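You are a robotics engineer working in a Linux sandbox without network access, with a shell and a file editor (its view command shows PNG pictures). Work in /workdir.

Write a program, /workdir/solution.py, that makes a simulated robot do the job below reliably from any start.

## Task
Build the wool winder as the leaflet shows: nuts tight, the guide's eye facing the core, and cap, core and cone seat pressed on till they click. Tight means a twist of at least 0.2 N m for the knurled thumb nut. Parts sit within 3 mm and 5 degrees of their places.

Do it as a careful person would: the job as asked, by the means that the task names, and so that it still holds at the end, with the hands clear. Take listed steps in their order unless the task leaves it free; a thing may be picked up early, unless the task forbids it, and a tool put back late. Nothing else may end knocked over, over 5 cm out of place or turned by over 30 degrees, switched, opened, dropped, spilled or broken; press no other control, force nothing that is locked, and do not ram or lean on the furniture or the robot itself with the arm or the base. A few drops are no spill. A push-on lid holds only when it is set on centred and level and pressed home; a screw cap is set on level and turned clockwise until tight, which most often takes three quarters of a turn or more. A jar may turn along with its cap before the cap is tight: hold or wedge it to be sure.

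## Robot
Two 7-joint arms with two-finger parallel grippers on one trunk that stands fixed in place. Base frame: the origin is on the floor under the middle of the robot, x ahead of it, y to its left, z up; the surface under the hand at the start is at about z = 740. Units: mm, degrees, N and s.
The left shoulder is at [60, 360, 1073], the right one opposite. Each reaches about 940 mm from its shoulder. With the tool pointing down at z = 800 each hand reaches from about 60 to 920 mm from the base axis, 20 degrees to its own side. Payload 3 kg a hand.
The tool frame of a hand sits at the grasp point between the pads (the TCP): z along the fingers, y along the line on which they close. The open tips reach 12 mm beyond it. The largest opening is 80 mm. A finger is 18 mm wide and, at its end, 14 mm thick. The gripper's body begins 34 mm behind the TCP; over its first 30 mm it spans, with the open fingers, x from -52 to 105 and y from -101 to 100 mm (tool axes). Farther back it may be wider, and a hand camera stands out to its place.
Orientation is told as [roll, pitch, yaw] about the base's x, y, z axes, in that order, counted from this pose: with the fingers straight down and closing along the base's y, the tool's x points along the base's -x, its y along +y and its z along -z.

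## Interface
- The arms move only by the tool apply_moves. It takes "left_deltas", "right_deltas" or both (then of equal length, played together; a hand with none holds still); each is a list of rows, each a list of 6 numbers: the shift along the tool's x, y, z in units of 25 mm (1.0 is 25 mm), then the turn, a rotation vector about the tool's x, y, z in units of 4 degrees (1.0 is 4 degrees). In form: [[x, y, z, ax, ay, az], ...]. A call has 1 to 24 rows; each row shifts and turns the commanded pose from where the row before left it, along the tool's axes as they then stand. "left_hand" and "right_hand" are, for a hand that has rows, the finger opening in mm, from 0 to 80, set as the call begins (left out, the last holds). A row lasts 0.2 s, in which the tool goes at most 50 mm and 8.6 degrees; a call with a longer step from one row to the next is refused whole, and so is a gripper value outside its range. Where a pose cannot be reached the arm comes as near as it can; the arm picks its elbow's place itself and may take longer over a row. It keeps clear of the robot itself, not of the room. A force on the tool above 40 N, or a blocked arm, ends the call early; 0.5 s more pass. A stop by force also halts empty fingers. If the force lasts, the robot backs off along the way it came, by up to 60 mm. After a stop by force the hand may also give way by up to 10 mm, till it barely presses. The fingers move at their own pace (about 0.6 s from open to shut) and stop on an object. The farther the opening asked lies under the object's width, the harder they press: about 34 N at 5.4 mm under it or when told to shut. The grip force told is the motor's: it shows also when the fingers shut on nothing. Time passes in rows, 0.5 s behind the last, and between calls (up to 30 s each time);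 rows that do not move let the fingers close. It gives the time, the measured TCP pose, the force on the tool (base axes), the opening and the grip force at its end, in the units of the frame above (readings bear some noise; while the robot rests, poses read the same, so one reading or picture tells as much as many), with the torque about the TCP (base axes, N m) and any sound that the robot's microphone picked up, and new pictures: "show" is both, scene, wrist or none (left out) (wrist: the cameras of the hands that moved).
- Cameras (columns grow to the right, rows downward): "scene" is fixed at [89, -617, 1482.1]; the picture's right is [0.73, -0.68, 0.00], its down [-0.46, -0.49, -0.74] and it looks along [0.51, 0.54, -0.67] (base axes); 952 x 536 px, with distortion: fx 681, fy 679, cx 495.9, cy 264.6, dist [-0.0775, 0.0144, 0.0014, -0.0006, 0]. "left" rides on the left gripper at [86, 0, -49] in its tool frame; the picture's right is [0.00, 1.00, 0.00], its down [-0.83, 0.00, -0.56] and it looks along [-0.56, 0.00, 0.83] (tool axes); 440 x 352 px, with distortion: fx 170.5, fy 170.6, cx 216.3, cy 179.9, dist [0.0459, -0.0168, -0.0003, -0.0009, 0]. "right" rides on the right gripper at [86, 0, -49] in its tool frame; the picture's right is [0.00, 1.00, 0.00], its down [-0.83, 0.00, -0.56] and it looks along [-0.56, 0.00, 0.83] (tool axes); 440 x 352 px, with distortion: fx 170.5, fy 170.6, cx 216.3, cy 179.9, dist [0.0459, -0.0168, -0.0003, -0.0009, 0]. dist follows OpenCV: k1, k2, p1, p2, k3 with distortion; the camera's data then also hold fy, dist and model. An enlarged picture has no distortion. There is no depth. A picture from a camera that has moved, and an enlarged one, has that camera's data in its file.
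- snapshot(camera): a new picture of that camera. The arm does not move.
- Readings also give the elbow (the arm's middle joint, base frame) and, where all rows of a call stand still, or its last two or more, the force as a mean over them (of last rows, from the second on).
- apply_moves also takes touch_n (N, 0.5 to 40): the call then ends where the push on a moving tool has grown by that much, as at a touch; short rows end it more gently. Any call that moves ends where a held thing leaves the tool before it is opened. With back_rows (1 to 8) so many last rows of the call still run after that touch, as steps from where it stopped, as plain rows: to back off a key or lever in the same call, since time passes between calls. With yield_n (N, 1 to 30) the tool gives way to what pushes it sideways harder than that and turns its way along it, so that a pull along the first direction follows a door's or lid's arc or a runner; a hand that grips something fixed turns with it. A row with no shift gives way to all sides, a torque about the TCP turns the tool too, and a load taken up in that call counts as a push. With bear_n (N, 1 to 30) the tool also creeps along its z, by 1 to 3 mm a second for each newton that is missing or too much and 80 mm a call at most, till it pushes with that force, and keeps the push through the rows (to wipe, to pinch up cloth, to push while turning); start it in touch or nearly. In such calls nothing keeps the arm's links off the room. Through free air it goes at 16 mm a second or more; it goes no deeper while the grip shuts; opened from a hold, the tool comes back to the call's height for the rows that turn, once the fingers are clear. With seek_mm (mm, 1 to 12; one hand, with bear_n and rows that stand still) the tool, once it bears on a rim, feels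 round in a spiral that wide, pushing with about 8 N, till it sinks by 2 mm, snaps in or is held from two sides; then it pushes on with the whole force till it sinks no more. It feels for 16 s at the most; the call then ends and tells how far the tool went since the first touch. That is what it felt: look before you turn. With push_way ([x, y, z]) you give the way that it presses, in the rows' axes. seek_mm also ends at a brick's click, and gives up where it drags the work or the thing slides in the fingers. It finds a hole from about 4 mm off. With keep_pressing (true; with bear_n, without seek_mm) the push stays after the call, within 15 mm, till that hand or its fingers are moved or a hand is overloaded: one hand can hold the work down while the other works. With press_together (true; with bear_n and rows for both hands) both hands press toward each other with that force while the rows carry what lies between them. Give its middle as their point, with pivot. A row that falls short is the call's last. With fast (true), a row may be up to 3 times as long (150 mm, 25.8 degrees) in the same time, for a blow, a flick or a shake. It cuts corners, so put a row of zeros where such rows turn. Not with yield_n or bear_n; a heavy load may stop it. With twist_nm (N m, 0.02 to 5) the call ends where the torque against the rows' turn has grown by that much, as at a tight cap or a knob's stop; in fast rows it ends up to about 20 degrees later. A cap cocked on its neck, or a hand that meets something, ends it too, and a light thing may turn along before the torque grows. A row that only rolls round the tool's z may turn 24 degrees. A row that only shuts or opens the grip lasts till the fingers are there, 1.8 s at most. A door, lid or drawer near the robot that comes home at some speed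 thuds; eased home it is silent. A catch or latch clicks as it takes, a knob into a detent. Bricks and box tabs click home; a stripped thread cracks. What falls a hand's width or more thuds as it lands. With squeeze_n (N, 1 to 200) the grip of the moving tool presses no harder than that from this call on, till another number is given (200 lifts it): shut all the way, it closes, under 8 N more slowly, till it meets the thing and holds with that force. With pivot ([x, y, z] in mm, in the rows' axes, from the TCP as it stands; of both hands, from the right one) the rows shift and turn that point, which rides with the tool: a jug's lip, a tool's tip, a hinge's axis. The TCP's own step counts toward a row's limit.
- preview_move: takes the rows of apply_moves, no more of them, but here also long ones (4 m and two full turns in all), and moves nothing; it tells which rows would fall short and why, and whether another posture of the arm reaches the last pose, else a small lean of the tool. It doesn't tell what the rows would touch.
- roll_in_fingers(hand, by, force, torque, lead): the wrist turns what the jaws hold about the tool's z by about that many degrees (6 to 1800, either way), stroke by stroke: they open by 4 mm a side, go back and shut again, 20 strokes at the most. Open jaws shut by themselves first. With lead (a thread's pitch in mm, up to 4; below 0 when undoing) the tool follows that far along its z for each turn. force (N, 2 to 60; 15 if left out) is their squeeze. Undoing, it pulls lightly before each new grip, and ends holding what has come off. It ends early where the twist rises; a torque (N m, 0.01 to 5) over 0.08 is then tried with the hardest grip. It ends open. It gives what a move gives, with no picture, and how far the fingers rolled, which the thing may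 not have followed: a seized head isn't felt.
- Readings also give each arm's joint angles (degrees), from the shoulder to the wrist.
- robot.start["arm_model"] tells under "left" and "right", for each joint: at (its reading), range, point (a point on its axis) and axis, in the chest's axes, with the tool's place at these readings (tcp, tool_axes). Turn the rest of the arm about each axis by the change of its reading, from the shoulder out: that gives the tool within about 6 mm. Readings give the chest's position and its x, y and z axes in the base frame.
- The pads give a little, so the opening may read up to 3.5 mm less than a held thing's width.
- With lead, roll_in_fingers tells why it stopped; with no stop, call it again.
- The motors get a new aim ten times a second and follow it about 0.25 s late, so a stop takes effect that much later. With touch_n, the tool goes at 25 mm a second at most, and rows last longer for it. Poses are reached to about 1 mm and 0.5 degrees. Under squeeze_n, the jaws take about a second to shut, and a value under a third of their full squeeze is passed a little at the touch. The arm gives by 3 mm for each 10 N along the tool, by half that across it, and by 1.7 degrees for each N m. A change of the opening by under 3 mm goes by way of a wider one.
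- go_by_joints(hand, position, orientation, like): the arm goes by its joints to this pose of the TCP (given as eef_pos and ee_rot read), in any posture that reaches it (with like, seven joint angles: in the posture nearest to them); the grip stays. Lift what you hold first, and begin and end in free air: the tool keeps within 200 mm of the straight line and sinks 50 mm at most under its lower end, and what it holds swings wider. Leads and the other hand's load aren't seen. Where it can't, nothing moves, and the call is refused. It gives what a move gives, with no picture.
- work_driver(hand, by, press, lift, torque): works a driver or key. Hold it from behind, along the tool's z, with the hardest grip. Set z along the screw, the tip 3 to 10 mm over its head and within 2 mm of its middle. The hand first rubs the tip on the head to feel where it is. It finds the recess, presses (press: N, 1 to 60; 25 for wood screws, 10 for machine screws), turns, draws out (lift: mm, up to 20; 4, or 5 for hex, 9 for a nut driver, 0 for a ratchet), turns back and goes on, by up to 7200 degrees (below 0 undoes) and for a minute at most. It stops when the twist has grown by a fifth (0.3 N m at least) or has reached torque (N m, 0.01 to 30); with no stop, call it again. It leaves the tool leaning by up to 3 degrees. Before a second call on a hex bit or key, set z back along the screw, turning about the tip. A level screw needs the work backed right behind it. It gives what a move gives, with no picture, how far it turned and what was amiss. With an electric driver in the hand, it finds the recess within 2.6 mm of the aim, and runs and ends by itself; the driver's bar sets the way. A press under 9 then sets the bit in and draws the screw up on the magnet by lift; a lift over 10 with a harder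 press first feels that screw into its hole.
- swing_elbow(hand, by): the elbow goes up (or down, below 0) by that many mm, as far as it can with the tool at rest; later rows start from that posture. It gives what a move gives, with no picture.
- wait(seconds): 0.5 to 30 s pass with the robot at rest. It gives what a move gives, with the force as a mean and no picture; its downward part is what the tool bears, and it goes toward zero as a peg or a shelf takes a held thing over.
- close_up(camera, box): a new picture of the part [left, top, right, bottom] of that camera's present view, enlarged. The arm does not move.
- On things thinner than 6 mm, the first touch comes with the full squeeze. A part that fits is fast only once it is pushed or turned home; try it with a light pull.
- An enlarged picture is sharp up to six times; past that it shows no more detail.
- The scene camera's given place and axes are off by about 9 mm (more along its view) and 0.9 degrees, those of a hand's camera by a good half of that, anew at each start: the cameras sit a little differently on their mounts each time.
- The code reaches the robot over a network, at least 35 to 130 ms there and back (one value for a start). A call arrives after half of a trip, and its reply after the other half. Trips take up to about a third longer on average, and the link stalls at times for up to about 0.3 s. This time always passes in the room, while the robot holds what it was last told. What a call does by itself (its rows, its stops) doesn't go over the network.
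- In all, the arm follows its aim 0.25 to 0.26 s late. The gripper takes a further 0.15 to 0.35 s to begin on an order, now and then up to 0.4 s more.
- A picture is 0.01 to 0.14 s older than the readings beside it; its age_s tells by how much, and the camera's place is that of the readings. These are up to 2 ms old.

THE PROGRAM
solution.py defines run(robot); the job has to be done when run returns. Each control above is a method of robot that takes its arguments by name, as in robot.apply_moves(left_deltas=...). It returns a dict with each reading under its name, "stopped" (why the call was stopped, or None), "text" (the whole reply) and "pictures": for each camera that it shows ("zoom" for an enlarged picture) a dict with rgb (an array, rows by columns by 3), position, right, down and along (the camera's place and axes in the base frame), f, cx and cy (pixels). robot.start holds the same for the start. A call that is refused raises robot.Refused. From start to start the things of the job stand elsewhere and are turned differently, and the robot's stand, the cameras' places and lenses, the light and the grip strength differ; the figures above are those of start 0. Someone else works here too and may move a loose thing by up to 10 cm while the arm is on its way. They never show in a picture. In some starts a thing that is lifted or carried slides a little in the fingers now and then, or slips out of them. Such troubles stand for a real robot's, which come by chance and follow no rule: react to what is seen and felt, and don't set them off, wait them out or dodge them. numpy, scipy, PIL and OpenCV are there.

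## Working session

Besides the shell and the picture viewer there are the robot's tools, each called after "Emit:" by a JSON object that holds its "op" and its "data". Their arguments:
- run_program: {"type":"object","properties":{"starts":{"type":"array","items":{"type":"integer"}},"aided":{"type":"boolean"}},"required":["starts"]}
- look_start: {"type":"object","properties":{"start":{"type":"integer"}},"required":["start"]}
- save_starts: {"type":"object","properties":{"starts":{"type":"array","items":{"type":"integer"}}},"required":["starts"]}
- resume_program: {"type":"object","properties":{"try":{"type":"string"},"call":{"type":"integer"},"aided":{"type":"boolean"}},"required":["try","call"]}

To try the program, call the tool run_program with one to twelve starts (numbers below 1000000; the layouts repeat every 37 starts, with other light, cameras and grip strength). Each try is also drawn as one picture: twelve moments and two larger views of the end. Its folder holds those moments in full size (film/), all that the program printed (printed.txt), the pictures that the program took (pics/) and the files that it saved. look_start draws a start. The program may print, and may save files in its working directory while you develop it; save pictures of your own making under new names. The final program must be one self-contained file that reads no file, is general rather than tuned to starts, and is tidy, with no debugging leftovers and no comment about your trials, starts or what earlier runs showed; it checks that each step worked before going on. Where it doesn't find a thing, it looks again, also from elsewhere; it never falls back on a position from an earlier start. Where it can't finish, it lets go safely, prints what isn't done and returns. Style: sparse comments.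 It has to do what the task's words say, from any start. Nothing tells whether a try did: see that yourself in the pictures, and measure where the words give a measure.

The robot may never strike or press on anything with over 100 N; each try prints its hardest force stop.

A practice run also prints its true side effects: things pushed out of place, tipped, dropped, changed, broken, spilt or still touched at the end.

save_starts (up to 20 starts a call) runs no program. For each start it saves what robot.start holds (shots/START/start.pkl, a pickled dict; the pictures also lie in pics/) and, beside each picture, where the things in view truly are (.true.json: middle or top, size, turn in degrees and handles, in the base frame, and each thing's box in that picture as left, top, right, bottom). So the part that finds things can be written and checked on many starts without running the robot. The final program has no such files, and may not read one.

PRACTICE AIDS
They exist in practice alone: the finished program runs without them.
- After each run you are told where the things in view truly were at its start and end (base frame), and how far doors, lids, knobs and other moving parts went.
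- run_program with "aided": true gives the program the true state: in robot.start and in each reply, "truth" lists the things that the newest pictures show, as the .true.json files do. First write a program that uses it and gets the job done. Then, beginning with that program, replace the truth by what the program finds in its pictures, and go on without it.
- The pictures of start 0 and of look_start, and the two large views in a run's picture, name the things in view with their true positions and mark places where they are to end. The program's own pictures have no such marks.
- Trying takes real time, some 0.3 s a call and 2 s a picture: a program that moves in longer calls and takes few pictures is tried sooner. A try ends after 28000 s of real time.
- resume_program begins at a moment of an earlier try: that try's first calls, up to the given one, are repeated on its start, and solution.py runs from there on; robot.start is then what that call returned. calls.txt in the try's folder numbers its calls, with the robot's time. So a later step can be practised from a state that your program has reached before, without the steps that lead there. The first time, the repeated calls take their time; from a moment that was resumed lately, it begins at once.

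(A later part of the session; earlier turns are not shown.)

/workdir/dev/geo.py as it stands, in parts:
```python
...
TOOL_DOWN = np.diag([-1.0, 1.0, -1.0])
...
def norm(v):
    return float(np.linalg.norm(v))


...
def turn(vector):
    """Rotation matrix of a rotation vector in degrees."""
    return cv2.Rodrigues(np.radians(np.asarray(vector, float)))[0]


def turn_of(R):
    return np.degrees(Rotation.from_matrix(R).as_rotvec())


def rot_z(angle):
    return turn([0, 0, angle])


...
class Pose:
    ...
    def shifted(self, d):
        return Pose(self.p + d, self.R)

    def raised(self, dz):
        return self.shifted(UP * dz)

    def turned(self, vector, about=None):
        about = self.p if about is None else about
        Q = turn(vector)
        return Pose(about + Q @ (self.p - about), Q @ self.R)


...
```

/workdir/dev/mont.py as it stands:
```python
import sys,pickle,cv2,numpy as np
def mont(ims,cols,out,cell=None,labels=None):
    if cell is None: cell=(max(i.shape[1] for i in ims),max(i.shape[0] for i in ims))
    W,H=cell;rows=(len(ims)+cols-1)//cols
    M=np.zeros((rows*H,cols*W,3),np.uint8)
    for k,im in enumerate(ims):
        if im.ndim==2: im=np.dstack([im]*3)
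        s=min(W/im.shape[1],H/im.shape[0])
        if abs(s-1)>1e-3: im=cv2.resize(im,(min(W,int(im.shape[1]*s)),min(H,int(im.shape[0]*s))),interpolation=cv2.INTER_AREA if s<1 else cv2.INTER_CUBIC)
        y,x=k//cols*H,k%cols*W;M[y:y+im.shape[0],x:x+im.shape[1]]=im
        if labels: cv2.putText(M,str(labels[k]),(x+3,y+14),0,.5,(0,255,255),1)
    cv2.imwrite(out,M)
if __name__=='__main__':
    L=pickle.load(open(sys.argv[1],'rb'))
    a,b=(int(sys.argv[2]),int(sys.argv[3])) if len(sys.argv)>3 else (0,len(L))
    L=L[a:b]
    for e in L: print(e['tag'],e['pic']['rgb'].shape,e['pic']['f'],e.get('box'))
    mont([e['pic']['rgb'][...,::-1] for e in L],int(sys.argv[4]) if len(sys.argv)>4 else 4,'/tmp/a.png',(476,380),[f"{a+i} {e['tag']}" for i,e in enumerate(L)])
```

```bash
cd /workdir/dev; cat joint.py; cat fit_parts.py | head -150; python -c "
import pickle;d=pickle.load(open('joint2.pkl','rb'));print(d)"
```

```text
from fit_parts import *
import fit_base as FB
def disc(g): return Shape().drum(g['r'],g['h0'],g['h1']).ring(g['b'],g['h'],n=24),P(g)
M['white'][1].update(ph=30,r=11,tip=38.3,h2=45,h1=33,h0=11);M['orange'][1].update(ph=30,r=11,h2=45,h1=33,h0=11)
M['disc']=(disc,dict(x=639.3,y=-269.2,r=14,h0=1.5,h1=8,h=9.4,b=3.6))
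M['cone'][1].update(x=466,y=-205,r=25,h0=16,r1=24,h1=32,r2=13,h=43)
def crank(g):
    S=Shape().drum(g['r'],0,g['h']).ring(g['r'],g['hm']).ring(g['b'],g['h'],n=20).prism(rectangle(12,g['l'],-g['w'],g['w']),g['a0'],g['a1'],12)
    S.cone(g['rk0'],g['a1'],g['rk'],g['hk0'],(g['k'],0),3).cone(g['rk'],g['hk0'],g['rk'],g['hk1'],(g['k'],0)).ring(g['rk2'],g['hk'],(g['k'],0)).cone(g['rk'],g['hk1'],g['rk2'],g['hk'],(g['k'],0),3)
    return S,Pose([g['x'],g['y'],g['z']],rot_z(g['yaw'])@turn([0,g['tilt'],0]))
M['crank']=(crank,dict(x=746,y=-337,z=746,yaw=201,tilt=23,r=15,h=22,hm=12,b=4.3,l=52,w=7,a0=15,a1=22,rk0=7,rk=10,hk0=30,hk1=54,rk2=7,hk=58,k=44))
M['rack'][1].update(a=30,v0=-23,v1=147,b0=122,b1=131,hb=25)
M['cover'][1].update(x=789,y=464.3,yaw=-76.5,z0=15,z1=21)
if __name__=='__main__':
  ims=fit('cone',(3,2,1.5,1,.7,.5,.3,.3),first=3)+fit('crank',(1.5,1,.7,.5,.3,.3),first=2)
  mont(ims,4,'/tmp/a.png',(480,384))
from ba import *
L=pickle.load(open('/workdir/runs/006_start2/log.pkl','rb'))
C=pickle.load(open('/tmp/D2.pkl','rb'));CAM={k:v for k,v in C.items() if k[:4] in('left','righ')}
def teeth(S,n,root,tip,z,wr,wt):
    for k in range(n):
        Q=rot_z(360*k/n)
        for s in(1,-1):S.line(Q@[root+1,s*wr,z],Q@[tip-.3,s*wt,z],2)
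        S.line(Q@[tip,-wt,z],Q@[tip,wt,z],1)
def P(g):return Pose([g['x'],g['y'],740],rot_z(g.get('yaw',0)))
def gear(n):
    def f(g):
        S=Shape();teeth(S,n,g['tip']-4.2,g['tip'],g['h0'],g['wr'],g['wt']);S.solid(polygon(g['tip']-3,24),0,g['h0'])
        S.drum(g['r'],g['h0'],g['h1'])
        if 'hx' in g:S.prism(polygon(g['hx'],6,phase=g['ph']),g['h1'],g['h2']).ring(g['b'],g['h2'],n=24)
        else:S.ring(g['b'],g['h1'],n=24)
        return S,P(g)
    return f
def tube(g): return Shape().drum(g['r'],0,g['h']).ring(g['b'],g['h'],n=24),P(g)
def nut(g): return Shape().prism(polygon(g['r'],12),g['h0'],g['h'],4).ring(g['b'],g['h'],n=24),P(g)
def cap(g): return Shape().drum(g['r'],0,g['h0']).ring(g['r'],g['hm']).cone(g['r'],g['h0'],g['r1'],g['h']).ring(g['r1'],g['h']),P(g)
def cone(g): return Shape().drum(g['r'],0,g['h0']).cone(g['r'],g['h0'],g['r1'],g['h1']).cone(g['r1'],g['h1'],g['r2'],g['h']).ring(g['r2'],g['h']),P(g)
def platter(g): return Shape().drum(g['r0'],0,g['h0']).drum(g['r'],g['h0'],g['h1']).drum(g['r1'],g['h1'],g['h2']).cone(g['r1'],g['h2'],g['r2'],g['h']).ring(g['r2'],g['h']),P(g)
def core(g): return Shape().drum(g['r'],0,g['h0']).drum(g['r1'],g['h0'],g['h1']).cone(g['r1'],g['h1'],g['r2'],g['h'],n=20).ring(g['r2'],g['h']),P(g)
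def spring(g): return Shape().drum(g['r'],g['h0'],g['h']).ring(g['b'],g['h']),P(g)
def cover(g):
    S=Shape().prism(rectangle(g['u0'],g['u1'],-g['w'],g['w']),g['z0'],g['z1'],30)
    for u,r in((g['s1'],g['rs']),(0,g['rA']),(g['B'],g['rB']),(g['C'],g['rC']),(g['s2'],g['rs'])):S.ring(r,g['z1'],(u,0),24)
    return S,P(g)
def crank(g):
    S=Shape().drum(g['r'],0,g['h']).ring(g['r'],g['hm']).ring(g['b'],g['h'],n=20).prism(rectangle(10,g['l'],-g['w'],g['w']),g['a0'],g['a1'],12).drum(g['rk'],g['a1'],g['hk'],(g['k'],0))
    return S,Pose([g['x'],g['y'],g['z']],rot_z(g['yaw'])@turn([0,g['tilt'],0]))
def guide(g):
    S=Shape().prism(rectangle(-g['a'],g['a'],-g['b'],g['b']),g['z0'],g['z1'],10).cone(g['rr'],g['z1'],g['rr'],g['ze']-g['R'],n=20)
    for r in(g['R'],g['Ri']):
        q=polygon(r,30);S.points.append(np.c_[q[:,0],q[:,0]*0,q[:,1]+g['ze']]);q=polygon(1,30,phase=90);S.tangents.append(np.c_[q[:,0],q[:,0]*0,q[:,1]])
    return S,P(g)
def rack(g):
    S=Shape().prism(rectangle(-g['a'],g['a'],g['v0'],g['v1']),0,g['t'],20).prism(rectangle(-g['k'],g['k'],-g['k'],g['k']),g['t'],g['hk']).drum(g['r1'],g['t'],g['h1'],(0,g['p1']),16).drum(g['r2'],g['t'],g['h2'],(0,g['p2']),16).prism(rectangle(-g['ba'],g['ba'],g['b0'],g['b1']),g['t'],g['hb'])
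    S.solid(rectangle(-8,8,-8,8),26,58)
    return S,P(g)
M=dict(
 white=(gear(36),dict(x=506,y=175,yaw=125,tip=37.6,h0=10,wr=1.7,wt=.7,r=10,h1=32,hx=9.2,ph=0,h2=44,b=4.3)),
 yellow=(gear(24),dict(x=699,y=319,yaw=84,tip=25.6,h0=10,wr=1.7,wt=.7,r=9,h1=22,b=4.3)),
 orange=(gear(12),dict(x=720,y=602,yaw=77,tip=13.6,h0=10,wr=1.6,wt=.6,r=10,h1=32,hx=9.2,ph=0,h2=44,b=4.3)),
 spacer=(tube,dict(x=473,y=549,r=8,h=25,b=3.6)),
 nut=(nut,dict(x=606,y=333,yaw=-142,r=13.5,h0=4,h=16,b=3.2)),
 cover=(cover,dict(x=800-48.7*np.cos(np.radians(-76)),y=417-48.7*np.sin(np.radians(-76)),yaw=-76,u0=-69.3,u1=166.7,w=26,z0=14,z1=20,s1=-55.4,B=61.5,C=98.4,s2=152.9,rs=3.7,rA=11.5,rB=4.7,rC=11.5)),
 cone=(cone,dict(x=480,y=-205,r=25,h0=18,r1=22,h1=30,r2=12,h=42)),
 cap=(cap,dict(x=532,y=-39,r=9,hm=9,h0=13,r1=4.5,h=16)),
 platter=(platter,dict(x=612,y=-175,r0=16,h0=14,r=27,h1=22,r1=11,h2=38,r2=9,h=41)),
 disc=(tube,dict(x=639,y=-269,r=14,h=9,b=3.6)),
 spring=(spring,dict(x=735,y=-126,r=6.5,h0=.7,h=17.5,b=4.8)),
 core=(core,dict(x=817,y=-17,r=26,h0=6,r1=17,h1=20,r2=14,h=80)),
 crank=(crank,dict(x=738,y=-341,z=746,yaw=201,tilt=23,r=15,h=22,hm=12,b=4.3,l=54,w=8,a0=15,a1=22,rk=10,hk=56,k=44)),
 guide=(guide,dict(x=828,y=-288,yaw=-7,a=8,b=8,z0=27,z1=56,rr=2.5,ze=110,R=14.5,Ri=9.5)),
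 rack=(rack,dict(x=828,y=-288,yaw=-7,a=26,v0=-20,v1=145,t=8,k=11,hk=26,r1=3,h1=24,p1=40,r2=4,h2=30,p2=80,ba=15,b0=120,b1=130,hb=28)),
)
def fit(n,sched=(2,1.5,1,.7,.5,.3,.3),first=True,**over):
    f,g=M[n];g={**g,**over};V=[(View(e['pic'],np.array([CAM[f"{e['side']}{i}"] for i in range(7)])),e['side']) for e in L if e['tag']==n]
    it=[(v,f,s) for v,s in V];D={**g,**CAM}
    if first:D,S=bundle(D,[k for k in('x','y','yaw') if k in g],it,(first*1.,.7),verbose=False)
    if sched:D,S=bundle(D,list(g),it,sched,{k:2. for k in g},verbose=False)
    print(n,end=': ');show({k:D[k] for k in g})
    return [draw(v,*f(D),2) for v,s in V]
if __name__=='__main__':
    ims=[]
    for n in sys.argv[1:]:ims+=fit(n,(1,.7,.5,.3,.3))[-2:]
    mont(ims,4,'/tmp/a.png',(480,384))
({'left': array([ 5.352981  , -7.03644218, 11.52035216,  0.06421913, -0.07251566,
       -0.03842945, -0.15910735, -0.22686299, -0.30401199, -0.91317325,
       -0.17457921,  0.5141228 ,  0.23762706]), 'right': array([ 1.26953746, -0.26414053,  1.83236849, -0.3524304 ,  0.05461172,
        0.55552965, -0.10621999,  0.23668742,  0.30551273, -0.293419  ,
       -0.61146736,  0.29920506, -0.23937175])}, {'white': {'x': np.float64(506.27848694915406), 'y': np.float64(174.77324722199586), 'yaw': np.float64(124.94774423210674), 'tip': np.float64(37.81955755202614), 'h0': np.float64(10.150094387091258), 'wr': np.float64(1.5848623592771198), 'wt': np.float64(0.8451946280179345), 'r': np.float64(10.93072713112714), 'h1': np.float64(32.364688017184626), 'hx': np.float64(9.392707152123068), 'ph': np.float64(29.95656308553778), 'h2': np.float64(44.15527187351099), 'b': np.float64(4.011014168543439)}, 'yellow': {'x': np.float64(699.0668423632035), 'y': np.float64(319.3082070982774), 'yaw': np.float64(84.13520424944369), 'tip':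 np.float64(25.802934812854694), 'h0': np.float64(10.005838594514085), 'wr': np.float64(1.5693749251881897), 'wt': np.float64(0.8189528014302568), 'r': np.float64(8.972648711283938), 'h1': np.float64(22.018368053116202), 'b': np.float64(4.061524193142228)}, 'orange': {'x': np.float64(719.9156193174399), 'y': np.float64(602.4832650038145), 'yaw': np.float64(76.5575039973085), 'tip': np.float64(13.776705031687138), 'h0': np.float64(9.588193785667464), 'wr': np.float64(1.6701308778439763), 'wt': np.float64(0.7722565703342404), 'r': np.float64(10.982097889365184), 'h1': np.float64(31.725618029903334), 'hx': np.float64(9.29619460283719), 'ph': np.float64(30.181031836211957), 'h2': np.float64(43.7556671345473), 'b': np.float64(4.099285787804245)}, 'spacer': {'x': np.float64(473.19781160942836), 'y': np.float64(549.1876659486784), 'r': np.float64(7.958686616618753), 'h': np.float64(24.97131533754462), 'b': np.float64(3.433655794978086)}, 'nut': {'x': np.float64(606.1993693972743), 'y': np.float64(333.1529757991412), 'yaw': np.float64(-142.3307080332799), 'r': np.float64(13.570293604569377), 'h0': np.float64(5.191216482962574), 'h': np.float64(16.267242185655157), 'b': np.float64(3.3027952136965255)}, 'cover': {'x': np.float64(788.8746326448976), 'y': np.float64(463.8787585019856), 'yaw': np.float64(-76.28866066324467), 'u0': np.float64(-70.35443181458342), 'u1': np.float64(166.3805025809057), 'w': np.float64(26.11494684232937), 'z0': np.float64(14.009011603272397), 'z1': np.float64(19.88055395044112), 's1': np.float64(-54.80238480212417), 'B': np.float64(60.560118115219915), 'C': np.float64(97.0947089646346), 's2': np.float64(150.80970769718704), 'rs': np.float64(3.462512614738277), 'rA': np.float64(11.571250767460212), 'rB': np.float64(4.437383143069444), 'rC': np.float64(11.565050050188548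)}, 'cone': {'x': np.float64(465.19645990435), 'y': np.float64(-204.8071008154648), 'r': np.float64(25.021044572374862), 'h0': np.float64(15.200749223121386), 'r1': np.float64(22.998179222364065), 'h1': np.float64(26.43232253941345), 'r2': np.float64(14.432896316539564), 'h': np.float64(35.7355122827435)}, 'cap': {'x': np.float64(531.9212559692883), 'y': np.float64(-38.871533834005945), 'r': np.float64(8.94237773266126), 'hm': np.float64(8.847661154845744), 'h0': np.float64(13.02675802493788), 'r1': np.float64(4.985831745031015), 'h': np.float64(15.975499643203781)}, 'platter': {'x': np.float64(612.2616616588797), 'y': np.float64(-175.07087428368504), 'r0': np.float64(14.252528094115181), 'h0': np.float64(12.468638171175165), 'r': np.float64(26.91418884870956), 'h1': np.float64(20.8291306124248), 'r1': np.float64(11.456349465470698), 'h2': np.float64(38.586599626748146), 'r2': np.float64(9.242630976652013), 'h': np.float64(41.36476359771071)}, 'disc': {'x': np.float64(639.9459801971799), 'y': np.float64(-269.46794327146443), 'r': np.float64(14.028144812618228), 'h0': np.float64(1.202005420730062), 'h1': np.float64(7.845958926219056), 'h': np.float64(9.065129704250703), 'b': np.float64(3.549801896348673)}, 'spring': {'x': np.float64(735.5573722069868), 'y': np.float64(-126.04808629085811), 'r': np.float64(6.558274943252911), 'h0': np.float64(-0.018573026314804172), 'h': np.float64(16.63144996390881), 'b': np.float64(4.511565062017049)}, 'core': {'x': np.float64(817.0480595422433), 'y': np.float64(-16.696945029220604), 'r': np.float64(25.95736604714108), 'h0': np.float64(7.912696191529236), 'r1': np.float64(16.894595788009113), 'h1': np.float64(20.12810836302826), 'r2': np.float64(14.435083433646588), 'h': np.float64(80.36938605927541)}, 'crank': {'x': np.float64(748.3023819480761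), 'y': np.float64(-337.47257958416304), 'z': np.float64(745.4021157805422), 'yaw': np.float64(201.39996634241845), 'tilt': np.float64(23.43668429443315), 'r': np.float64(14.41660613878004), 'h': np.float64(23.887962211520023), 'hm': np.float64(12.857478033456504), 'b': np.float64(4.293526280353316), 'l': np.float64(51.56869235173356), 'w': np.float64(7.4972339840999185), 'a0': np.float64(17.49516479872719), 'a1': np.float64(23.166889465252495), 'rk0': np.float64(5.6437905154956205), 'rk': np.float64(9.959387571014622), 'hk0': np.float64(32.03893211911472), 'hk1': np.float64(56.08639596949539), 'rk2': np.float64(8.007033641458522), 'hk': np.float64(57.439886069386866), 'k': np.float64(44.24281129622291)}, 'guide': {'x': np.float64(828.7971425850621), 'y': np.float64(-288.41077645922473), 'yaw': np.float64(-7.648490725122487), 'a': np.float64(7.411449489375964), 'b': np.float64(7.486150050818385), 'z0': np.float64(26.694412974531975), 'z1': np.float64(55.2992111044473), 'rr': np.float64(2.375601012744389), 'ze': np.float64(111.45137834091034), 'R': np.float64(13.584914056620411), 'Ri': np.float64(8.12004454425265)}, 'rack': {'x': np.float64(829.3023925475073), 'y': np.float64(-289.1114006885205), 'yaw': np.float64(-7.23554925758091), 'a': np.float64(30.139046107623393), 'v0': np.float64(-20.251279640614992), 'v1': np.float64(146.91680910989433), 't': np.float64(7.0005310773294696), 'k': np.float64(10.902317990857537), 'hk': np.float64(24.94269839279142), 'r1': np.float64(2.352560483269107), 'h1': np.float64(19.67579698857265), 'p1': np.float64(38.87732327276211), 'r2': np.float64(3.6385909658571394), 'h2': np.float64(27.817132525397664), 'p2': np.float64(80.52560806436009), 'ba': np.float64(14.0083375825676), 'b0': np.float64(121.06807194538881), 'b1': np.float64(130.50815214681342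), 'hb': np.float64(24.038957532286457)}, 'base': {'x': np.float64(672.5248991776652), 'y': np.float64(201.23319517074108), 'yaw': np.float64(-89.93627461309032), 'z': 740, 'top': np.float64(11.50067148758619), 'u0': np.float64(-83.94641975195084), 'u1': np.float64(265.5618617647043), 'v0': np.float64(-94.67685585834663), 'v1': np.float64(44.25629998499261), 'l0': np.float64(-58.787899763808305), 'l1': np.float64(45.61850013027354), 'lv0': np.float64(-84.3930847003264), 'lv1': np.float64(-62.057522686090834), 's1': np.float64(-54.86463219672492), 'B': np.float64(60.68640160204148), 'C': np.float64(97.24971074241644), 's2': np.float64(151.1116344282555), 'peg': np.float64(231.42641843354954), 'tu': np.float64(186.20576747508616), 'tv': np.float64(-65.2309665249399), 'ku': np.float64(97.2324097424446), 'kv': np.float64(-70.27287177968246), 'kw': np.float64(10.92323582215712), 'ki': np.float64(5.35103053751186), 'kh': np.float64(29.344771042532674), 'hs': np.float64(58.8965435161872), 'hA': np.float64(79.4624842140255), 'hB': np.float64(45.29316137687497), 'hC': np.float64(55.33800723114382), 'hp': np.float64(25.008626604947906), 'ht': np.float64(74.87972404901613), 'rs': np.float64(2.9630749804647314), 'ra': np.float64(3.9558128036863818), 'rp': np.float64(5.012455119938639), 'rb': np.float64(10.860344373939308), 'hb': np.float64(23.440489684218353), 'rw': np.float64(6.810153581135524), 'hw': np.float64(13.32233602472309), 'rt': np.float64(1.8361416146206218), 'rat': np.float64(2.9583847472307014), 'rpt': np.float64(3.7339819530755323)}})
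```

View /workdir/start0/pics/000_scene.png

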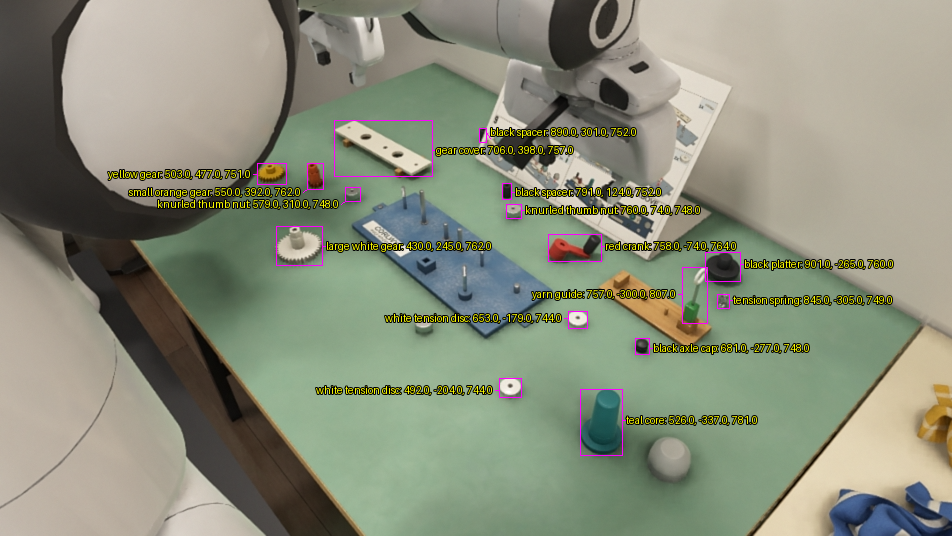

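```bash
cd /workdir/dev; cat > exp0.py <<'EOF'
import sys,pickle,time
sys.path.insert(0,'/workdir/dev')
from geo import *
np.set_printoptions(precision=2,suppress=True,linewidth=170)
LOG=[]
class Arm:
    def __init__(s,robot,side):
        s.robot,s.side=robot,side;s.read(robot.start);s.aim=s.pose
    def read(s,r):
        k=s.side+'_';s.last=r
        s.pose=Pose(r[k+'eef_pos'],Rotation.from_euler('xyz',r[k+'ee_rot'],degrees=True).as_matrix()@TOOL_DOWN)
        s.F=np.array(r[k+'contact_force']);s.T=np.array(r[k+'wrist_torque']);s.w=r[k+'gripper_width'];s.g=r[k+'grip_force'];s.q=r[k+'joint angles']
    def rows(s,path,mm=48,deg=8.2):
        out=[];a=s.aim
        for b in path:
            rv=turn_of(a.R.T@b.R);n=max(1,int(np.ceil(max(norm(b.p-a.p)/mm,norm(rv)/deg))))
            for i in range(n): out.append([float(x) for x in np.r_[(a.R@turn(rv*i/n)).T@(b.p-a.p)/n/25,rv/n/4]])
            a=b
        return out
    def call(s,rows,hand=None,tag='',**k):
        k[s.side+'_deltas']=rows
        if hand is not None:k[s.side+'_hand']=hand
        r=s.robot.apply_moves(**k);s.read(r);s.note(tag,r);return r
    def note(s,tag,r):
        extra=[l for l in r['text'].split('\n') if not any(l.startswith(x) for x in('left_','right_','chest','clock','truth'))]
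        if tag:print(f"{tag} t={r['clock']:.0f} p={s.pose.p-[0,0,740]} F={s.F} T={s.T} w={s.w} g={s.g}",' | '.join(extra)[:330])
    def go(s,*path,mm=48,deg=8.2,hand=None,tag='',**k):
        rows=s.rows(path,mm,deg)
        for i in range(0,len(rows),24):
            r=s.call(rows[i:i+24],hand,tag if i+24>=len(rows) else '',**k)
            if r['stopped']:
                if not tag or i+24<len(rows):s.note('STOP',r)
                break
        s.aim=path[-1]
        if r['stopped'] or 'out of reach' in r['text'] or 'bear_n' in k or 'yield_n' in k:s.aim=s.pose
        return r
    def still(s,n=1,**k):
        r=s.call([[0.]*6]*n,**k)
        if r['stopped'] or 'bear_n' in k or 'yield_n' in k:s.aim=s.pose
        return r
    def zoom(s,X,half,tag=''):
        c=s.pose([86,0,-49.]);d=s.pose.R.T@(np.array(X)-c)
        x=d[1];y=d@[-.829,0,-.559];z=d@[-.559,0,.829]
        u=216.3+170.5*x/z;v=179.9+170.5*y/z;h=half*170.5/z
        box=[int(max(0,u-h*1.25)),int(max(0,v-h)),int(min(440,u+h*1.25)),int(min(352,v+h))]
        r=s.robot.close_up(camera=s.side,box=box);p=r['pictures']['zoom']
        LOG.append(dict(tag=tag,side=s.side,p=s.pose.p,R=s.pose.R,pic=p,box=box,truth=r.get('truth')));pickle.dump(LOG,open('log.pkl','wb'));return r
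def down(p,yaw=0,pitch=0): return Pose(p,rot_z(yaw)@turn([0,pitch,0])@TOOL_DOWN)
BASE=Pose([672.5,201.2,740],rot_z(-89.94))
def truth(r,*names):
    for t in r.get('truth') or []:
        if any(n in t['name'] for n in names):print('   truth',{k:v for k,v in t.items() if k not in('box','size','handles')})
EOF
cat > ../solution.py <<'EOF'
import sys
sys.path.insert(0,'/workdir/dev')
from exp0 import *
def pp(A,name,xy,zg,w,seat,top,uv,yaw0,yaw1,off=(0,0,0)):
    g=down([*xy,740+zg],yaw0)
    A.go(A.aim.raised(max(0,870-A.aim.p[2])),g.raised(130-zg),g.raised(40),hand=w+16)
    A.go(g,mm=15,tag=name+' down')
    A.still(hand=0,tag='shut',squeeze_n=30)
    A.zoom(g.p,45,name+' held')
    t=down(BASE([*uv,top+zg+4])+off,yaw1)
    h=max(t.p[2],740+zg+85)
    A.go(g.raised(h-g.p[2]),t.raised(h-t.p[2]),t,tag='hover')
    A.still(2,tag='hover2');print('  err',A.pose.p-t.p)
    A.zoom(t.p-[0,0,zg/2],45,name+' hover')
    r=A.go(t.raised(seat-top-4-3),mm=5,touch_n=8,tag='insert')
    print('  height over seat',A.pose.p[2]-740-zg-seat)
    if A.pose.p[2]-740-zg-seat>1.5:
        r=A.still(2,bear_n=10,seek_mm=4,tag='seek')
        print('  height over seat',A.pose.p[2]-740-zg-seat)
    A.still(hand=w+12,tag='open')
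    A.go(A.aim.raised(50))
    truth(A.zoom(BASE([*uv,seat+20]),55,name+' done'),name)
def run(robot):
    L=Arm(robot,'left')
    pp(L,'white',(506.3,174.8),35,22,14,80,(0,0),5,0)
    pp(L,'yellow',(699.1,319.3),23,18,14,46,(60.7,0),0,0)
    pp(L,'orange',(719.9,602.5),32,22,14,56,(97.35,0),16.5,0)
    pp(L,'spacer',(473.2,549.2),20,16,12,59.4,(-55,0),0,-90)
EOF
cat ../shots/2/pics/*scene.true.json | head -c 1500; ls ../shots/2/pics; sed -n 1,30p ../runs/006_start2/calls.txt | cut -c1-200
```

```text
{"time_s": 0.0, "things": [{"name": "large white gear", "centre": [506.0, 175.0, 762.0], "size": [75.0, 75.0, 44.0], "yaw": 125.0, "tilt": 0, "foot_top_z": [740.0, 784.0], "box": [490, 290, 523, 328]}, {"name": "yellow gear", "centre": [699.0, 319.0, 751.0], "size": [51.0, 51.0, 22.0], "yaw": 84.0, "tilt": 0, "foot_top_z": [740.0, 762.0], "box": [417, 204, 442, 229]}, {"name": "small orange gear", "centre": [720.0, 602.0, 762.0], "size": [27.0, 27.0, 44.0], "yaw": 77.0, "tilt": 0, "foot_top_z": [740.0, 784.0], "box": [282, 201, 300, 218]}, {"name": "black spacer", "centre": [556.0, 61.0, 752.0], "size": [16.0, 16.0, 25.0], "yaw": -111.0, "tilt": 0, "foot_top_z": [740.0, 765.0], "box": [556, 276, 565, 286]}, {"name": "black spacer", "centre": [473.0, 549.0, 752.0], "size": [16.0, 16.0, 25.0], "yaw": -69.0, "tilt": 0, "foot_top_z": [740.0, 765.0], "box": [306, 325, 318, 334]}, {"name": "gear cover", "centre": [800.0, 417.0, 757.0], "size": [236.0, 52.0, 6.0], "yaw": -76.0, "tilt": 0, "foot_top_z": [754.0, 760.0], "box": [324, 144, 441, 196]}, {"name": "red crank", "centre": [720.0, -348.0, 764.0], "size": [69.0, 30.0, 58.0], "yaw": 21.0, "tilt": 23, "foot_top_z": [723.0, 804.0]}, {"name": "black platter", "centre": [612.0, -175.0, 760.0], "size": [54.0, 54.0, 41.0], "yaw": -10.0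, "tilt": 0, "foot_top_z": [740.0, 781.0], "box": [663, 237, 691, 264]}, {"name": "yarn guide", "centre": [828.0, -288.0, 807.0], "size": [29.0, 16.0, 117.0], "yaw": -7.0, "tilt": 0, "foot_top_z": [748.0000_left.json
000_left.png
000_left.true.json
000_right.json
000_right.png
000_right.true.json
000_scene.json
000_scene.png
000_scene.true.json
1 1.8 s apply_moves
2 3.4 s apply_moves
3 4.5 s wait
4 5.6 s wait
5 5.7 s close_up
6 7.8 s apply_moves
7 8.8 s wait
8 10.0 s wait
9 10.1 s close_up
10 12.0 s apply_moves
11 13.1 s wait
12 14.2 s wait
13 14.3 s close_up
14 20.7 s apply_moves
15 21.8 s wait
16 22.9 s wait
17 23.0 s close_up
18 25.0 s apply_moves
19 26.1 s wait
20 27.2 s wait
21 27.3 s close_up
22 29.1 s apply_moves
23 30.2 s wait
24 31.4 s wait
25 31.5 s close_up
26 33.5 s apply_moves
27 34.6 s wait
28 35.7 s wait
29 35.8 s close_up
30 37.8 s apply_moves
```

Emit:
{"op": "run_program", "data": {"starts": [2], "aided": true}}

```text
start 2: the program ran to its end; ended at 76 s after 47 calls; force stops 1, the hardest at 40 N; side effects: none; picture: runs/008_start2/film.png
truly, at the start (base frame, mm): large white gear middle [506.0, 175.0, 762.0], turned 125.0 degrees; yellow gear middle [699.0, 319.0, 751.0], turned 84.0 degrees; small orange gear middle [720.0, 602.0, 762.0], turned 77.0 degrees; black spacer middle [556.0, 61.0, 752.0], turned -111.0 degrees; black spacer middle [473.0, 549.0, 752.0], turned -69.0 degrees; gear cover middle [800.0, 417.0, 757.0], turned -76.0 degrees; red crank middle [720.0, -348.0, 764.0], turned 21.0 degrees; black platter middle [612.0, -175.0, 760.0], turned -10.0 degrees; yarn guide middle [828.0, -288.0, 807.0], turned -7.0 degrees; white tension disc middle [639.0, -269.0, 744.0], turned 96.0 degrees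; white tension disc middle [792.0, 129.0, 744.0], turned 78.0 degrees; tension spring middle [735.0, -126.0, 749.0], turned 154.0 degrees; black axle cap middle [532.0, -39.0, 748.0], turned -46.0 degrees; teal core middle [817.0, -17.0, 781.0], turned -92.0 degrees; knurled thumb nut middle [606.0, 333.0, 748.0], turned -142.0 degrees; knurled thumb nut middle [767.0, -83.0, 748.0], turned 155.0 degrees
truly, at the end (base frame, mm): large white gear middle [672.0, 201.0, 776.0], turned 119.0 degrees; yellow gear middle [755.0, 162.0, 751.0], turned 167.0 degrees; small orange gear middle [672.0, 104.0, 776.0], turned 60.0 degrees; black spacer middle [556.0, 61.0, 752.0], turned -111.0 degrees; black spacer middle [672.0, 256.0, 764.0], turned -158.0 degrees; gear cover middle [800.0, 417.0, 757.0], turned -76.0 degrees; red crank middle [720.0, -348.0, 764.0], turned 21.0 degrees; black platter middle [612.0, -175.0, 760.0], turned -10.0 degrees; yarn guide middle [828.0, -288.0, 807.0], turned -7.0 degrees; white tension disc middle [639.0, -269.0, 744.0], turned 96.0 degrees; white tension disc middle [792.0, 129.0, 744.0], turned 78.0 degrees; tension spring middle [735.0, -126.0, 749.0], turned 154.0 degrees; black axle cap middle [532.0, -39.0, 748.0], turned -46.0 degrees; teal core middle [817.0, -17.0, 781.0], turned -92.0 degrees; knurled thumb nut middle [606.0, 333.0, 748.0], turned -142.0 degrees; knurled thumb nut middle [767.0, -83.0, 748.0], turned 155.0 degrees
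 row 2 (left hand): it sank and bears again, or is held from two sides; the commanded pose is now the measured one
  height over seat 1.6000000000000227
open t=54 p=[673.9 104.   47.5] F=[1.  0.4 0.2] T=[-0.01  0.    0.  ] w=34.1 g=0.0 left joints allow a turn about the tool's z of: [260.0, -120.0] | stops so far: 1, the hardest at 40 N
   truth {'name': 'small orange gear', 'centre': [672.0, 104.0, 776.0], 'yaw': 60.0, 'tilt': 0, 'foot_top_z': [754.0, 798.0]}
spacer down t=59 p=[471.7 549.2  19. ] F=[-0.8  1.1  0.5] T=[ 0.02 -0.01  0.  ] w=32.0 g=0.0 left joints allow a turn about the tool's z of: [230.0, -190.0] | stops so far: 1, the hardest at 40 N
shut t=60 p=[471.7 549.3  19. ] F=[-0.3 -1.1 -0.5] T=[ 0.03  0.01 -0.02] w=14.6 g=30.4 left joints allow a turn about the tool's z of: [230.0, -190.0] | stops so far: 1, the hardest at 40 N
hover t=64 p=[671.3 256.   82.6] F=[0.2 0.2 0.3] T=[ 0.01 -0.01  0.02] w=14.6 g=30.0 left joints allow a turn about the tool's z of: [160.0, -230.0] | stops so far: 1, the hardest at 40 N
hover2 t=65 p=[671.3 256.2  82.4] F=[ 0.7 -0.2  0.1] T=[0.01 0.03 0.  ] w=14.6 g=30.2 left joints allow a turn about the tool's z of: [160.0, -230.0] | stops so far: 1, the hardest at 40 N
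  err [-1.14  0.   -1.  ]
insert t=67 p=[672.3 255.8  58.8] F=[-0.9  0.6  0.5] T=[ 0.02 -0.02  0.01] w=14.5 g=29.9 left joints allow a turn about the tool's z of: [160.0, -230.0] | stops so far: 1, the hardest at 40 N | stopped in row 7 (left hand): the force on the tool changed by as much as was asked; the commanded pose now lies on the row's line, as far along as the tool got
  height over seat 26.799999999999955
seek t=74 p=[672.2 256.7  30.9] F=[-0.9  0.7  1.3] T=[-0.03 -0.02  0.  ] w=14.5 g=30.4 left joints allow a turn about the tool's z of: [160.0, -230.0] | the left tool went since the first touch: [-0.2, 0.9, -28.0] | stops so far: 1, the hardest at 40 N | stopped in row 2 (left hand): it sank and bears again, or is held from two sides; the commanded pose is now the measured one
  height over seat -1.1000000000000227
open t=75 p=[672.2 256.7  30.9] F=[ 0.5  0.4 -0.2] T=[ 0.01  0.   -0.01] w=28.3 g=0.2 left joints allow a turn about the tool's z of: [160.0, -230.0] | stops so far: 1, the hardest at 40 N
   truth {'name': 'black spacer', 'centre': [556.0, 61.0, 752.0], 'yaw': -111.0, 'tilt': 0, 'foot_top_z': [740.0, 765.0]}
   truth {'name': 'black spacer', 'centre': [672.0, 256.0, 764.0], 'yaw': -158.0, 'tilt': 0, 'foot_top_z': [752.0, 777.0]}
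```

```bash
cd /workdir/dev; cat ../runs/008_start2/printed.txt | sed 's/left joints allow[^|]*|//; s/stops so far[^|]*//' | cut -c1-330; python mont.py ../runs/008_start2/log.pkl >/dev/null
```

```text
white down t=4 p=[507.1 174.9  34. ] F=[ 0.2 -0.2  0.7] T=[ 0.03 -0.01  0.04] w=37.9 g=0.2 left joints allow a turn about the tool's z of: [280.0, -140.0]
shut t=5 p=[507.1 174.9  34.1] F=[0.3 0.5 0.4] T=[-0.05 -0.01 -0.03] w=21.6 g=29.9 left joints allow a turn about the tool's z of: [280.0, -140.0]
hover t=7 p=[673.4 200.9 119.3] F=[-0.2 -0.3 -1. ] T=[0.   0.   0.02] w=21.6 g=30.3 left joints allow a turn about the tool's z of: [260.0, -140.0]
hover2 t=8 p=[673.3 200.8 119.1] F=[-0.2  0.6 -0.4] T=[-0.01  0.03  0.04] w=21.6 g=29.9 left joints allow a turn about the tool's z of: [260.0, -140.0]
  err [ 0.8 -0.4  0.1]
insert t=12 p=[673.1 200.9  48.1] F=[-1.   0.6 -0.3] T=[-0.01 -0.03 -0.03] w=21.6 g=30.2  stopped in row 15 (left hand): the force on the tool changed by as much as was asked; the commanded pose now lies on the row's line, as far along as the tool got
  height over seat -0.8999999999999773
open t=14 p=[672.3 200.8  48.2] F=[-0.6 -0.1 -1.2] T=[ 0.02 -0.02  0.01] w=34.3 g=0.0 left joints allow a turn about the tool's z of: [260.0, -140.0]
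   truth {'name': 'large white gear', 'centre': [672.0, 201.0, 776.0], 'yaw': 120.0, 'tilt': 0, 'foot_top_z': [754.0, 798.0]}
   truth {'name': 'white tension disc', 'centre': [639.0, -269.0, 744.0], 'yaw': 96.0, 'tilt': 0, 'foot_top_z': [740.0, 749.0]}
   truth {'name': 'white tension disc', 'centre': [792.0, 129.0, 744.0], 'yaw': 78.0, 'tilt': 0, 'foot_top_z': [740.0, 749.0]}
yellow down t=18 p=[698.6 319.8  23. ] F=[-0.6  0.4  0.7] T=[0.   0.02 0.01] w=34.3 g=0.0 left joints allow a turn about the tool's z of: [250.0, -150.0]
shut t=19 p=[698.5 319.9  22.9] F=[ 0.2 -0.7  0.1] T=[ 0.01 -0.03  0.05] w=17.2 g=30.1 left joints allow a turn about the tool's z of: [250.0, -150.0]
hover t=21 p=[670.9 141.8  77. ] F=[ 0.3 -0.3  0.9] T=[-0.02  0.04  0.03] w=0.0 g=21.7  stopped in row 7 (left hand): the held thing left the tool; the commanded pose is now the measured one
hover2 t=22 p=[670.9 142.1  76.9] F=[ 0.   0.3 -0.1] T=[0.03 0.   0.  ] w=0.0 g=20.9 left joints allow a turn about the tool's z of: [260.0, -130.0]
  err [-1.66  1.6   3.9 ]
insert t=24 p=[671.2 141.5  58.2] F=[0.2 0.1 1.3] T=[ 0.   -0.05  0.01] w=0.0 g=21.6  stopped in row 6 (left hand): the force on the tool changed by as much as was asked; the commanded pose now lies on the row's line, as far along as the tool got
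  height over seat 21.200000000000045
seek t=30 p=[672.3 140.6  58.4] F=[  1.5 -13.5   0. ] T=[-0.34  0.02  0.01] w=6.1 g=8.2  the left tool went since the first touch: [1.3, -1.1, 0.0] | | stopped in row 2 (left hand): the force on the tool passed its limit at 40 N (the readings are from after the stop); the commanded pose is now the measured one
  height over seat 21.399999999999977
open t=32 p=[671.8 140.5  58.3] F=[-0.3 -0.7 -0.6] T=[-0.01 -0.01  0.  ] w=30.1 g=0.1  
   truth {'name': 'yellow gear', 'centre': [755.0, 162.0, 751.0], 'yaw': 167.0, 'tilt': 0, 'foot_top_z': [740.0, 762.0]}
orange down t=38 p=[720.6 604.7  34.5] F=[0.9 0.1 0.5] T=[0.   0.   0.01] w=38.1 g=0.0  
shut t=39 p=[720.7 604.7  34.5] F=[-0.1 -0.2  0.3] T=[-0.03 -0.01  0.  ] w=21.5 g=30.3  
hover t=42 p=[672.  104.3  93.7] F=[ 1.1 -0.1  0.6] T=[ 0.01 -0.01  0.  ] w=21.5 g=30.0  
hover2 t=43 p=[672.1 104.6  93.5] F=[-0.3 -0.4 -0.1] T=[0.01 0.   0.  ] w=21.5 g=30.3  
  err [-0.5   0.75  1.5 ]
insert t=46 p=[673.3 104.2  47.9] F=[ 0.5 -3.2 -0.7] T=[-0.11 -0.04 -0.04] w=21.5 g=30.1  | stopped in row 10 (left hand): the force on the tool changed by as much as was asked; the commanded pose now lies on the row's line, as far along as the tool got
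  height over seat 1.8999999999999773
seek t=52 p=[674.  104.   47.6] F=[0.2 0.  0.2] T=[-0.03  0.01  0.01] w=21.5 g=30.2  the left tool went since the first touch: [0.9, -0.1, -0.4] | | stopped in row 2 (left hand): it sank and bears again, or is held from two sides; the commanded pose is now the measured one
  height over seat 1.6000000000000227
open t=54 p=[673.9 104.   47.5] F=[1.  0.4 0.2] T=[-0.01  0.    0.  ] w=34.1 g=0.0  
   truth {'name': 'small orange gear', 'centre': [672.0, 104.0, 776.0], 'yaw': 60.0, 'tilt': 0, 'foot_top_z': [754.0, 798.0]}
spacer down t=59 p=[471.7 549.2  19. ] F=[-0.8  1.1  0.5] T=[ 0.02 -0.01  0.  ] w=32.0 g=0.0  
shut t=60 p=[471.7 549.3  19. ] F=[-0.3 -1.1 -0.5] T=[ 0.03  0.01 -0.02] w=14.6 g=30.4  
hover t=64 p=[671.3 256.   82.6] F=[0.2 0.2 0.3] T=[ 0.01 -0.01  0.02] w=14.6 g=30.0  
hover2 t=65 p=[671.3 256.2  82.4] F=[ 0.7 -0.2  0.1] T=[0.01 0.03 0.  ] w=14.6 g=30.2  
  err [-1.14  0.   -1.  ]
insert t=67 p=[672.3 255.8  58.8] F=[-0.9  0.6  0.5] T=[ 0.02 -0.02  0.01] w=14.5 g=29.9  | stopped in row 7 (left hand): the force on the tool changed by as much as was asked; the commanded pose now lies on the row's line, as far along as the tool got
  height over seat 26.799999999999955
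seek t=74 p=[672.2 256.7  30.9] F=[-0.9  0.7  1.3] T=[-0.03 -0.02  0.  ] w=14.5 g=30.4  the left tool went since the first touch: [-0.2, 0.9, -28.0] | | stopped in row 2 (left hand): it sank and bears again, or is held from two sides; the commanded pose is now the measured one
  height over seat -1.1000000000000227
open t=75 p=[672.2 256.7  30.9] F=[ 0.5  0.4 -0.2] T=[ 0.01  0.   -0.01] w=28.3 g=0.2  
   truth {'name': 'black spacer', 'centre': [556.0, 61.0, 752.0], 'yaw': -111.0, 'tilt': 0, 'foot_top_z': [740.0, 765.0]}
   truth {'name': 'black spacer', 'centre': [672.0, 256.0, 764.0], 'yaw': -158.0, 'tilt': 0, 'foot_top_z': [752.0, 777.0]}
```

View /tmp/a.png

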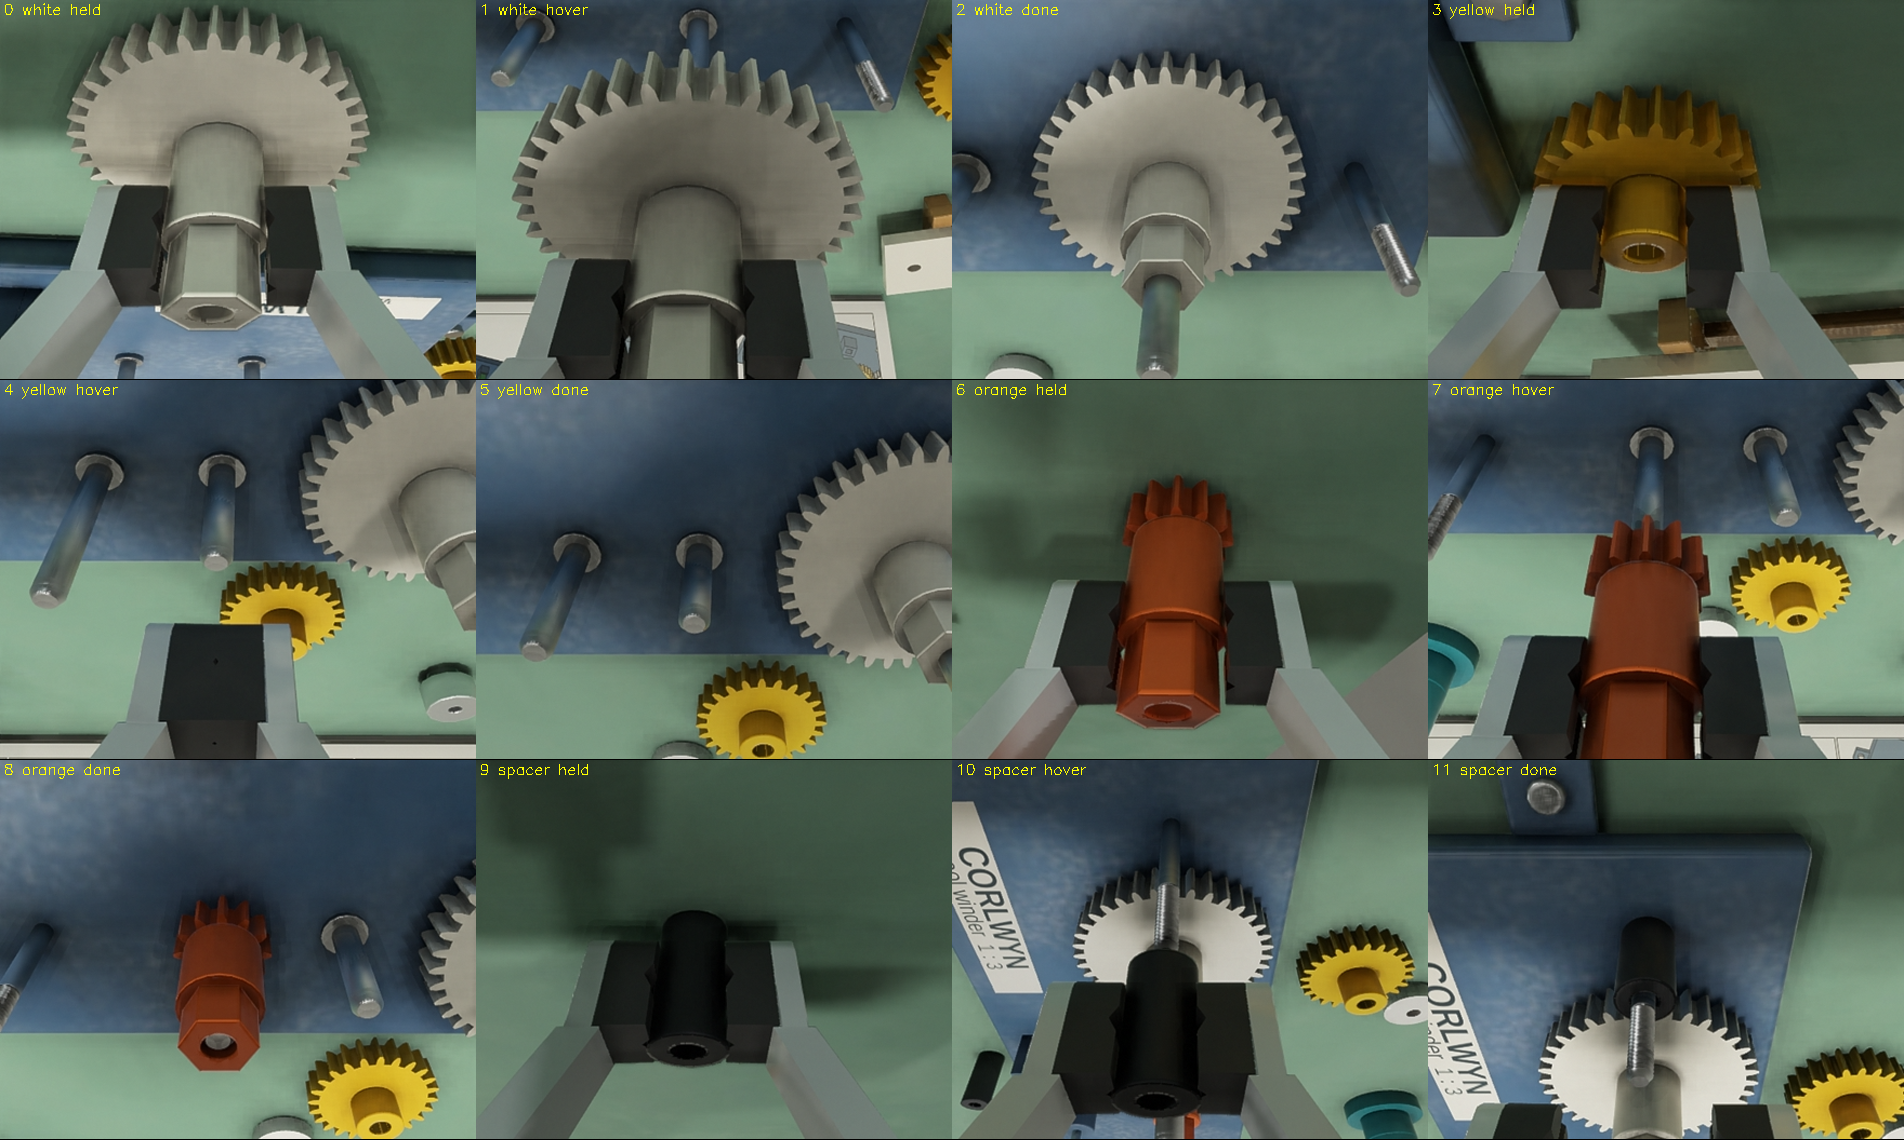

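```bash
cd /workdir/dev; python - <<'EOF'
s=open('exp0.py').read()
s=s.replace("for x in('left_','right_','chest','clock','truth'))]","for x in('left_','right_','chest','clock','truth','left joints','right joints','stops so'))]")
s+='''
def pick(A,name,xy,zg,w,yaw0,pitch=0):
    g=down([*xy,740+zg],yaw0,pitch)
    A.go(A.aim.raised(max(0,880-A.aim.p[2])),g.raised(140-zg),g.raised(40),hand=min(80,w+16))
    A.go(g,mm=15)
    A.still(hand=0,tag=name+' shut',squeeze_n=200)
    return g
def carry(A,name,zg,top,uv,yaw1,clear=90):
    t=down(BASE([*uv,top+zg+4]),yaw1)
    h=max(t.p[2],740+zg+clear);g=A.aim
    A.go(g.raised(h-g.p[2]),t.raised(h-t.p[2]),t)
    A.still(1)
    e=A.pose.p-t.p
    if norm(e[:2])>.6:
        A.go(t.shifted(-e*[1,1,0]));A.still(1)
    print('  err',e,A.pose.p-t.p)
    return A.aim
def over(A,zg,seat):
    h=A.pose.p[2]-740-zg-seat;print('  over seat %.1f'%h);return h
def leave(A,name,w,uv,z,half=55):
    A.still(hand=min(80,w+12))
    A.go(A.aim.raised(50))
    truth(A.zoom(BASE([*uv,z]),half,name+' done'),name)
'''
open('exp0.py','w').write(s)
EOF
cat > ../solution.py <<'EOF'
import sys
sys.path.insert(0,'/workdir/dev')
from exp0 import *
def run(robot):
    L=A=Arm(robot,'left')
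    pick(A,'yellow',(755,162),23,18,0)
    t=carry(A,'yellow',23,46,(60.7,0),0)
    A.go(t.raised(14-46-7),mm=5,touch_n=8,tag='insert');over(A,23,14)
    A.zoom(A.pose.p-[0,0,20],50,'yellow in')
    if over(A,23,14)>2:
        A.go(A.aim.turned([0,0,8]),deg=1,bear_n=5,tag='turn');over(A,23,14)
    leave(A,'gear',18,(60,0),20)
    pick(A,'spacer',(556,61),20,16,0)
    t=carry(A,'spacer',20,59.4,(151.3,0),0)
    A.go(t.raised(12-59.4-7),mm=5,touch_n=12,tag='insert')
    if over(A,20,12)>2:A.still(2,bear_n=10,seek_mm=4,tag='seek');over(A,20,12)
    leave(A,'spacer',16,(151,0),30)
    C=Pose([788.9,463.9,740],rot_z(-76.29))
    pick(A,'cover',C([48,0,0])[:2],21,52,-76.29)
    A.zoom(A.pose.p,70,'cover held')
    t=carry(A,'cover',7,80,(48,0),-89.94)
    A.zoom(A.pose.p,70,'cover hover')
    A.go(t.raised(37-80-7),mm=5,touch_n=12,tag='insert')
    A.zoom(A.pose.p,70,'cover in')
    if over(A,7,37)>2:A.still(2,bear_n=10,seek_mm=4,tag='seek');over(A,7,37)
    leave(A,'cover',52,(48,0),40,90)
    pick(A,'nut',(606.2,333.2),15,27,-142+150+15)
    A.zoom(A.pose.p,40,'nut held')
    t=carry(A,'nut',15,59.4,(-55,0),0)
    A.go(t.raised(-20),mm=3,touch_n=5,tag='insert');over(A,15,43)
    A.zoom(A.pose.p,40,'nut in')
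    for i in range(4):
        r=robot.roll_in_fingers(hand='left',by=720,force=15,torque=.3,lead=1);A.read(r);A.aim=A.pose;A.note('roll',r);over(A,15,43)
        truth(A.zoom(A.pose.p,40,'nut rolled'),'nut')
EOF
```

```text
(no output)
```

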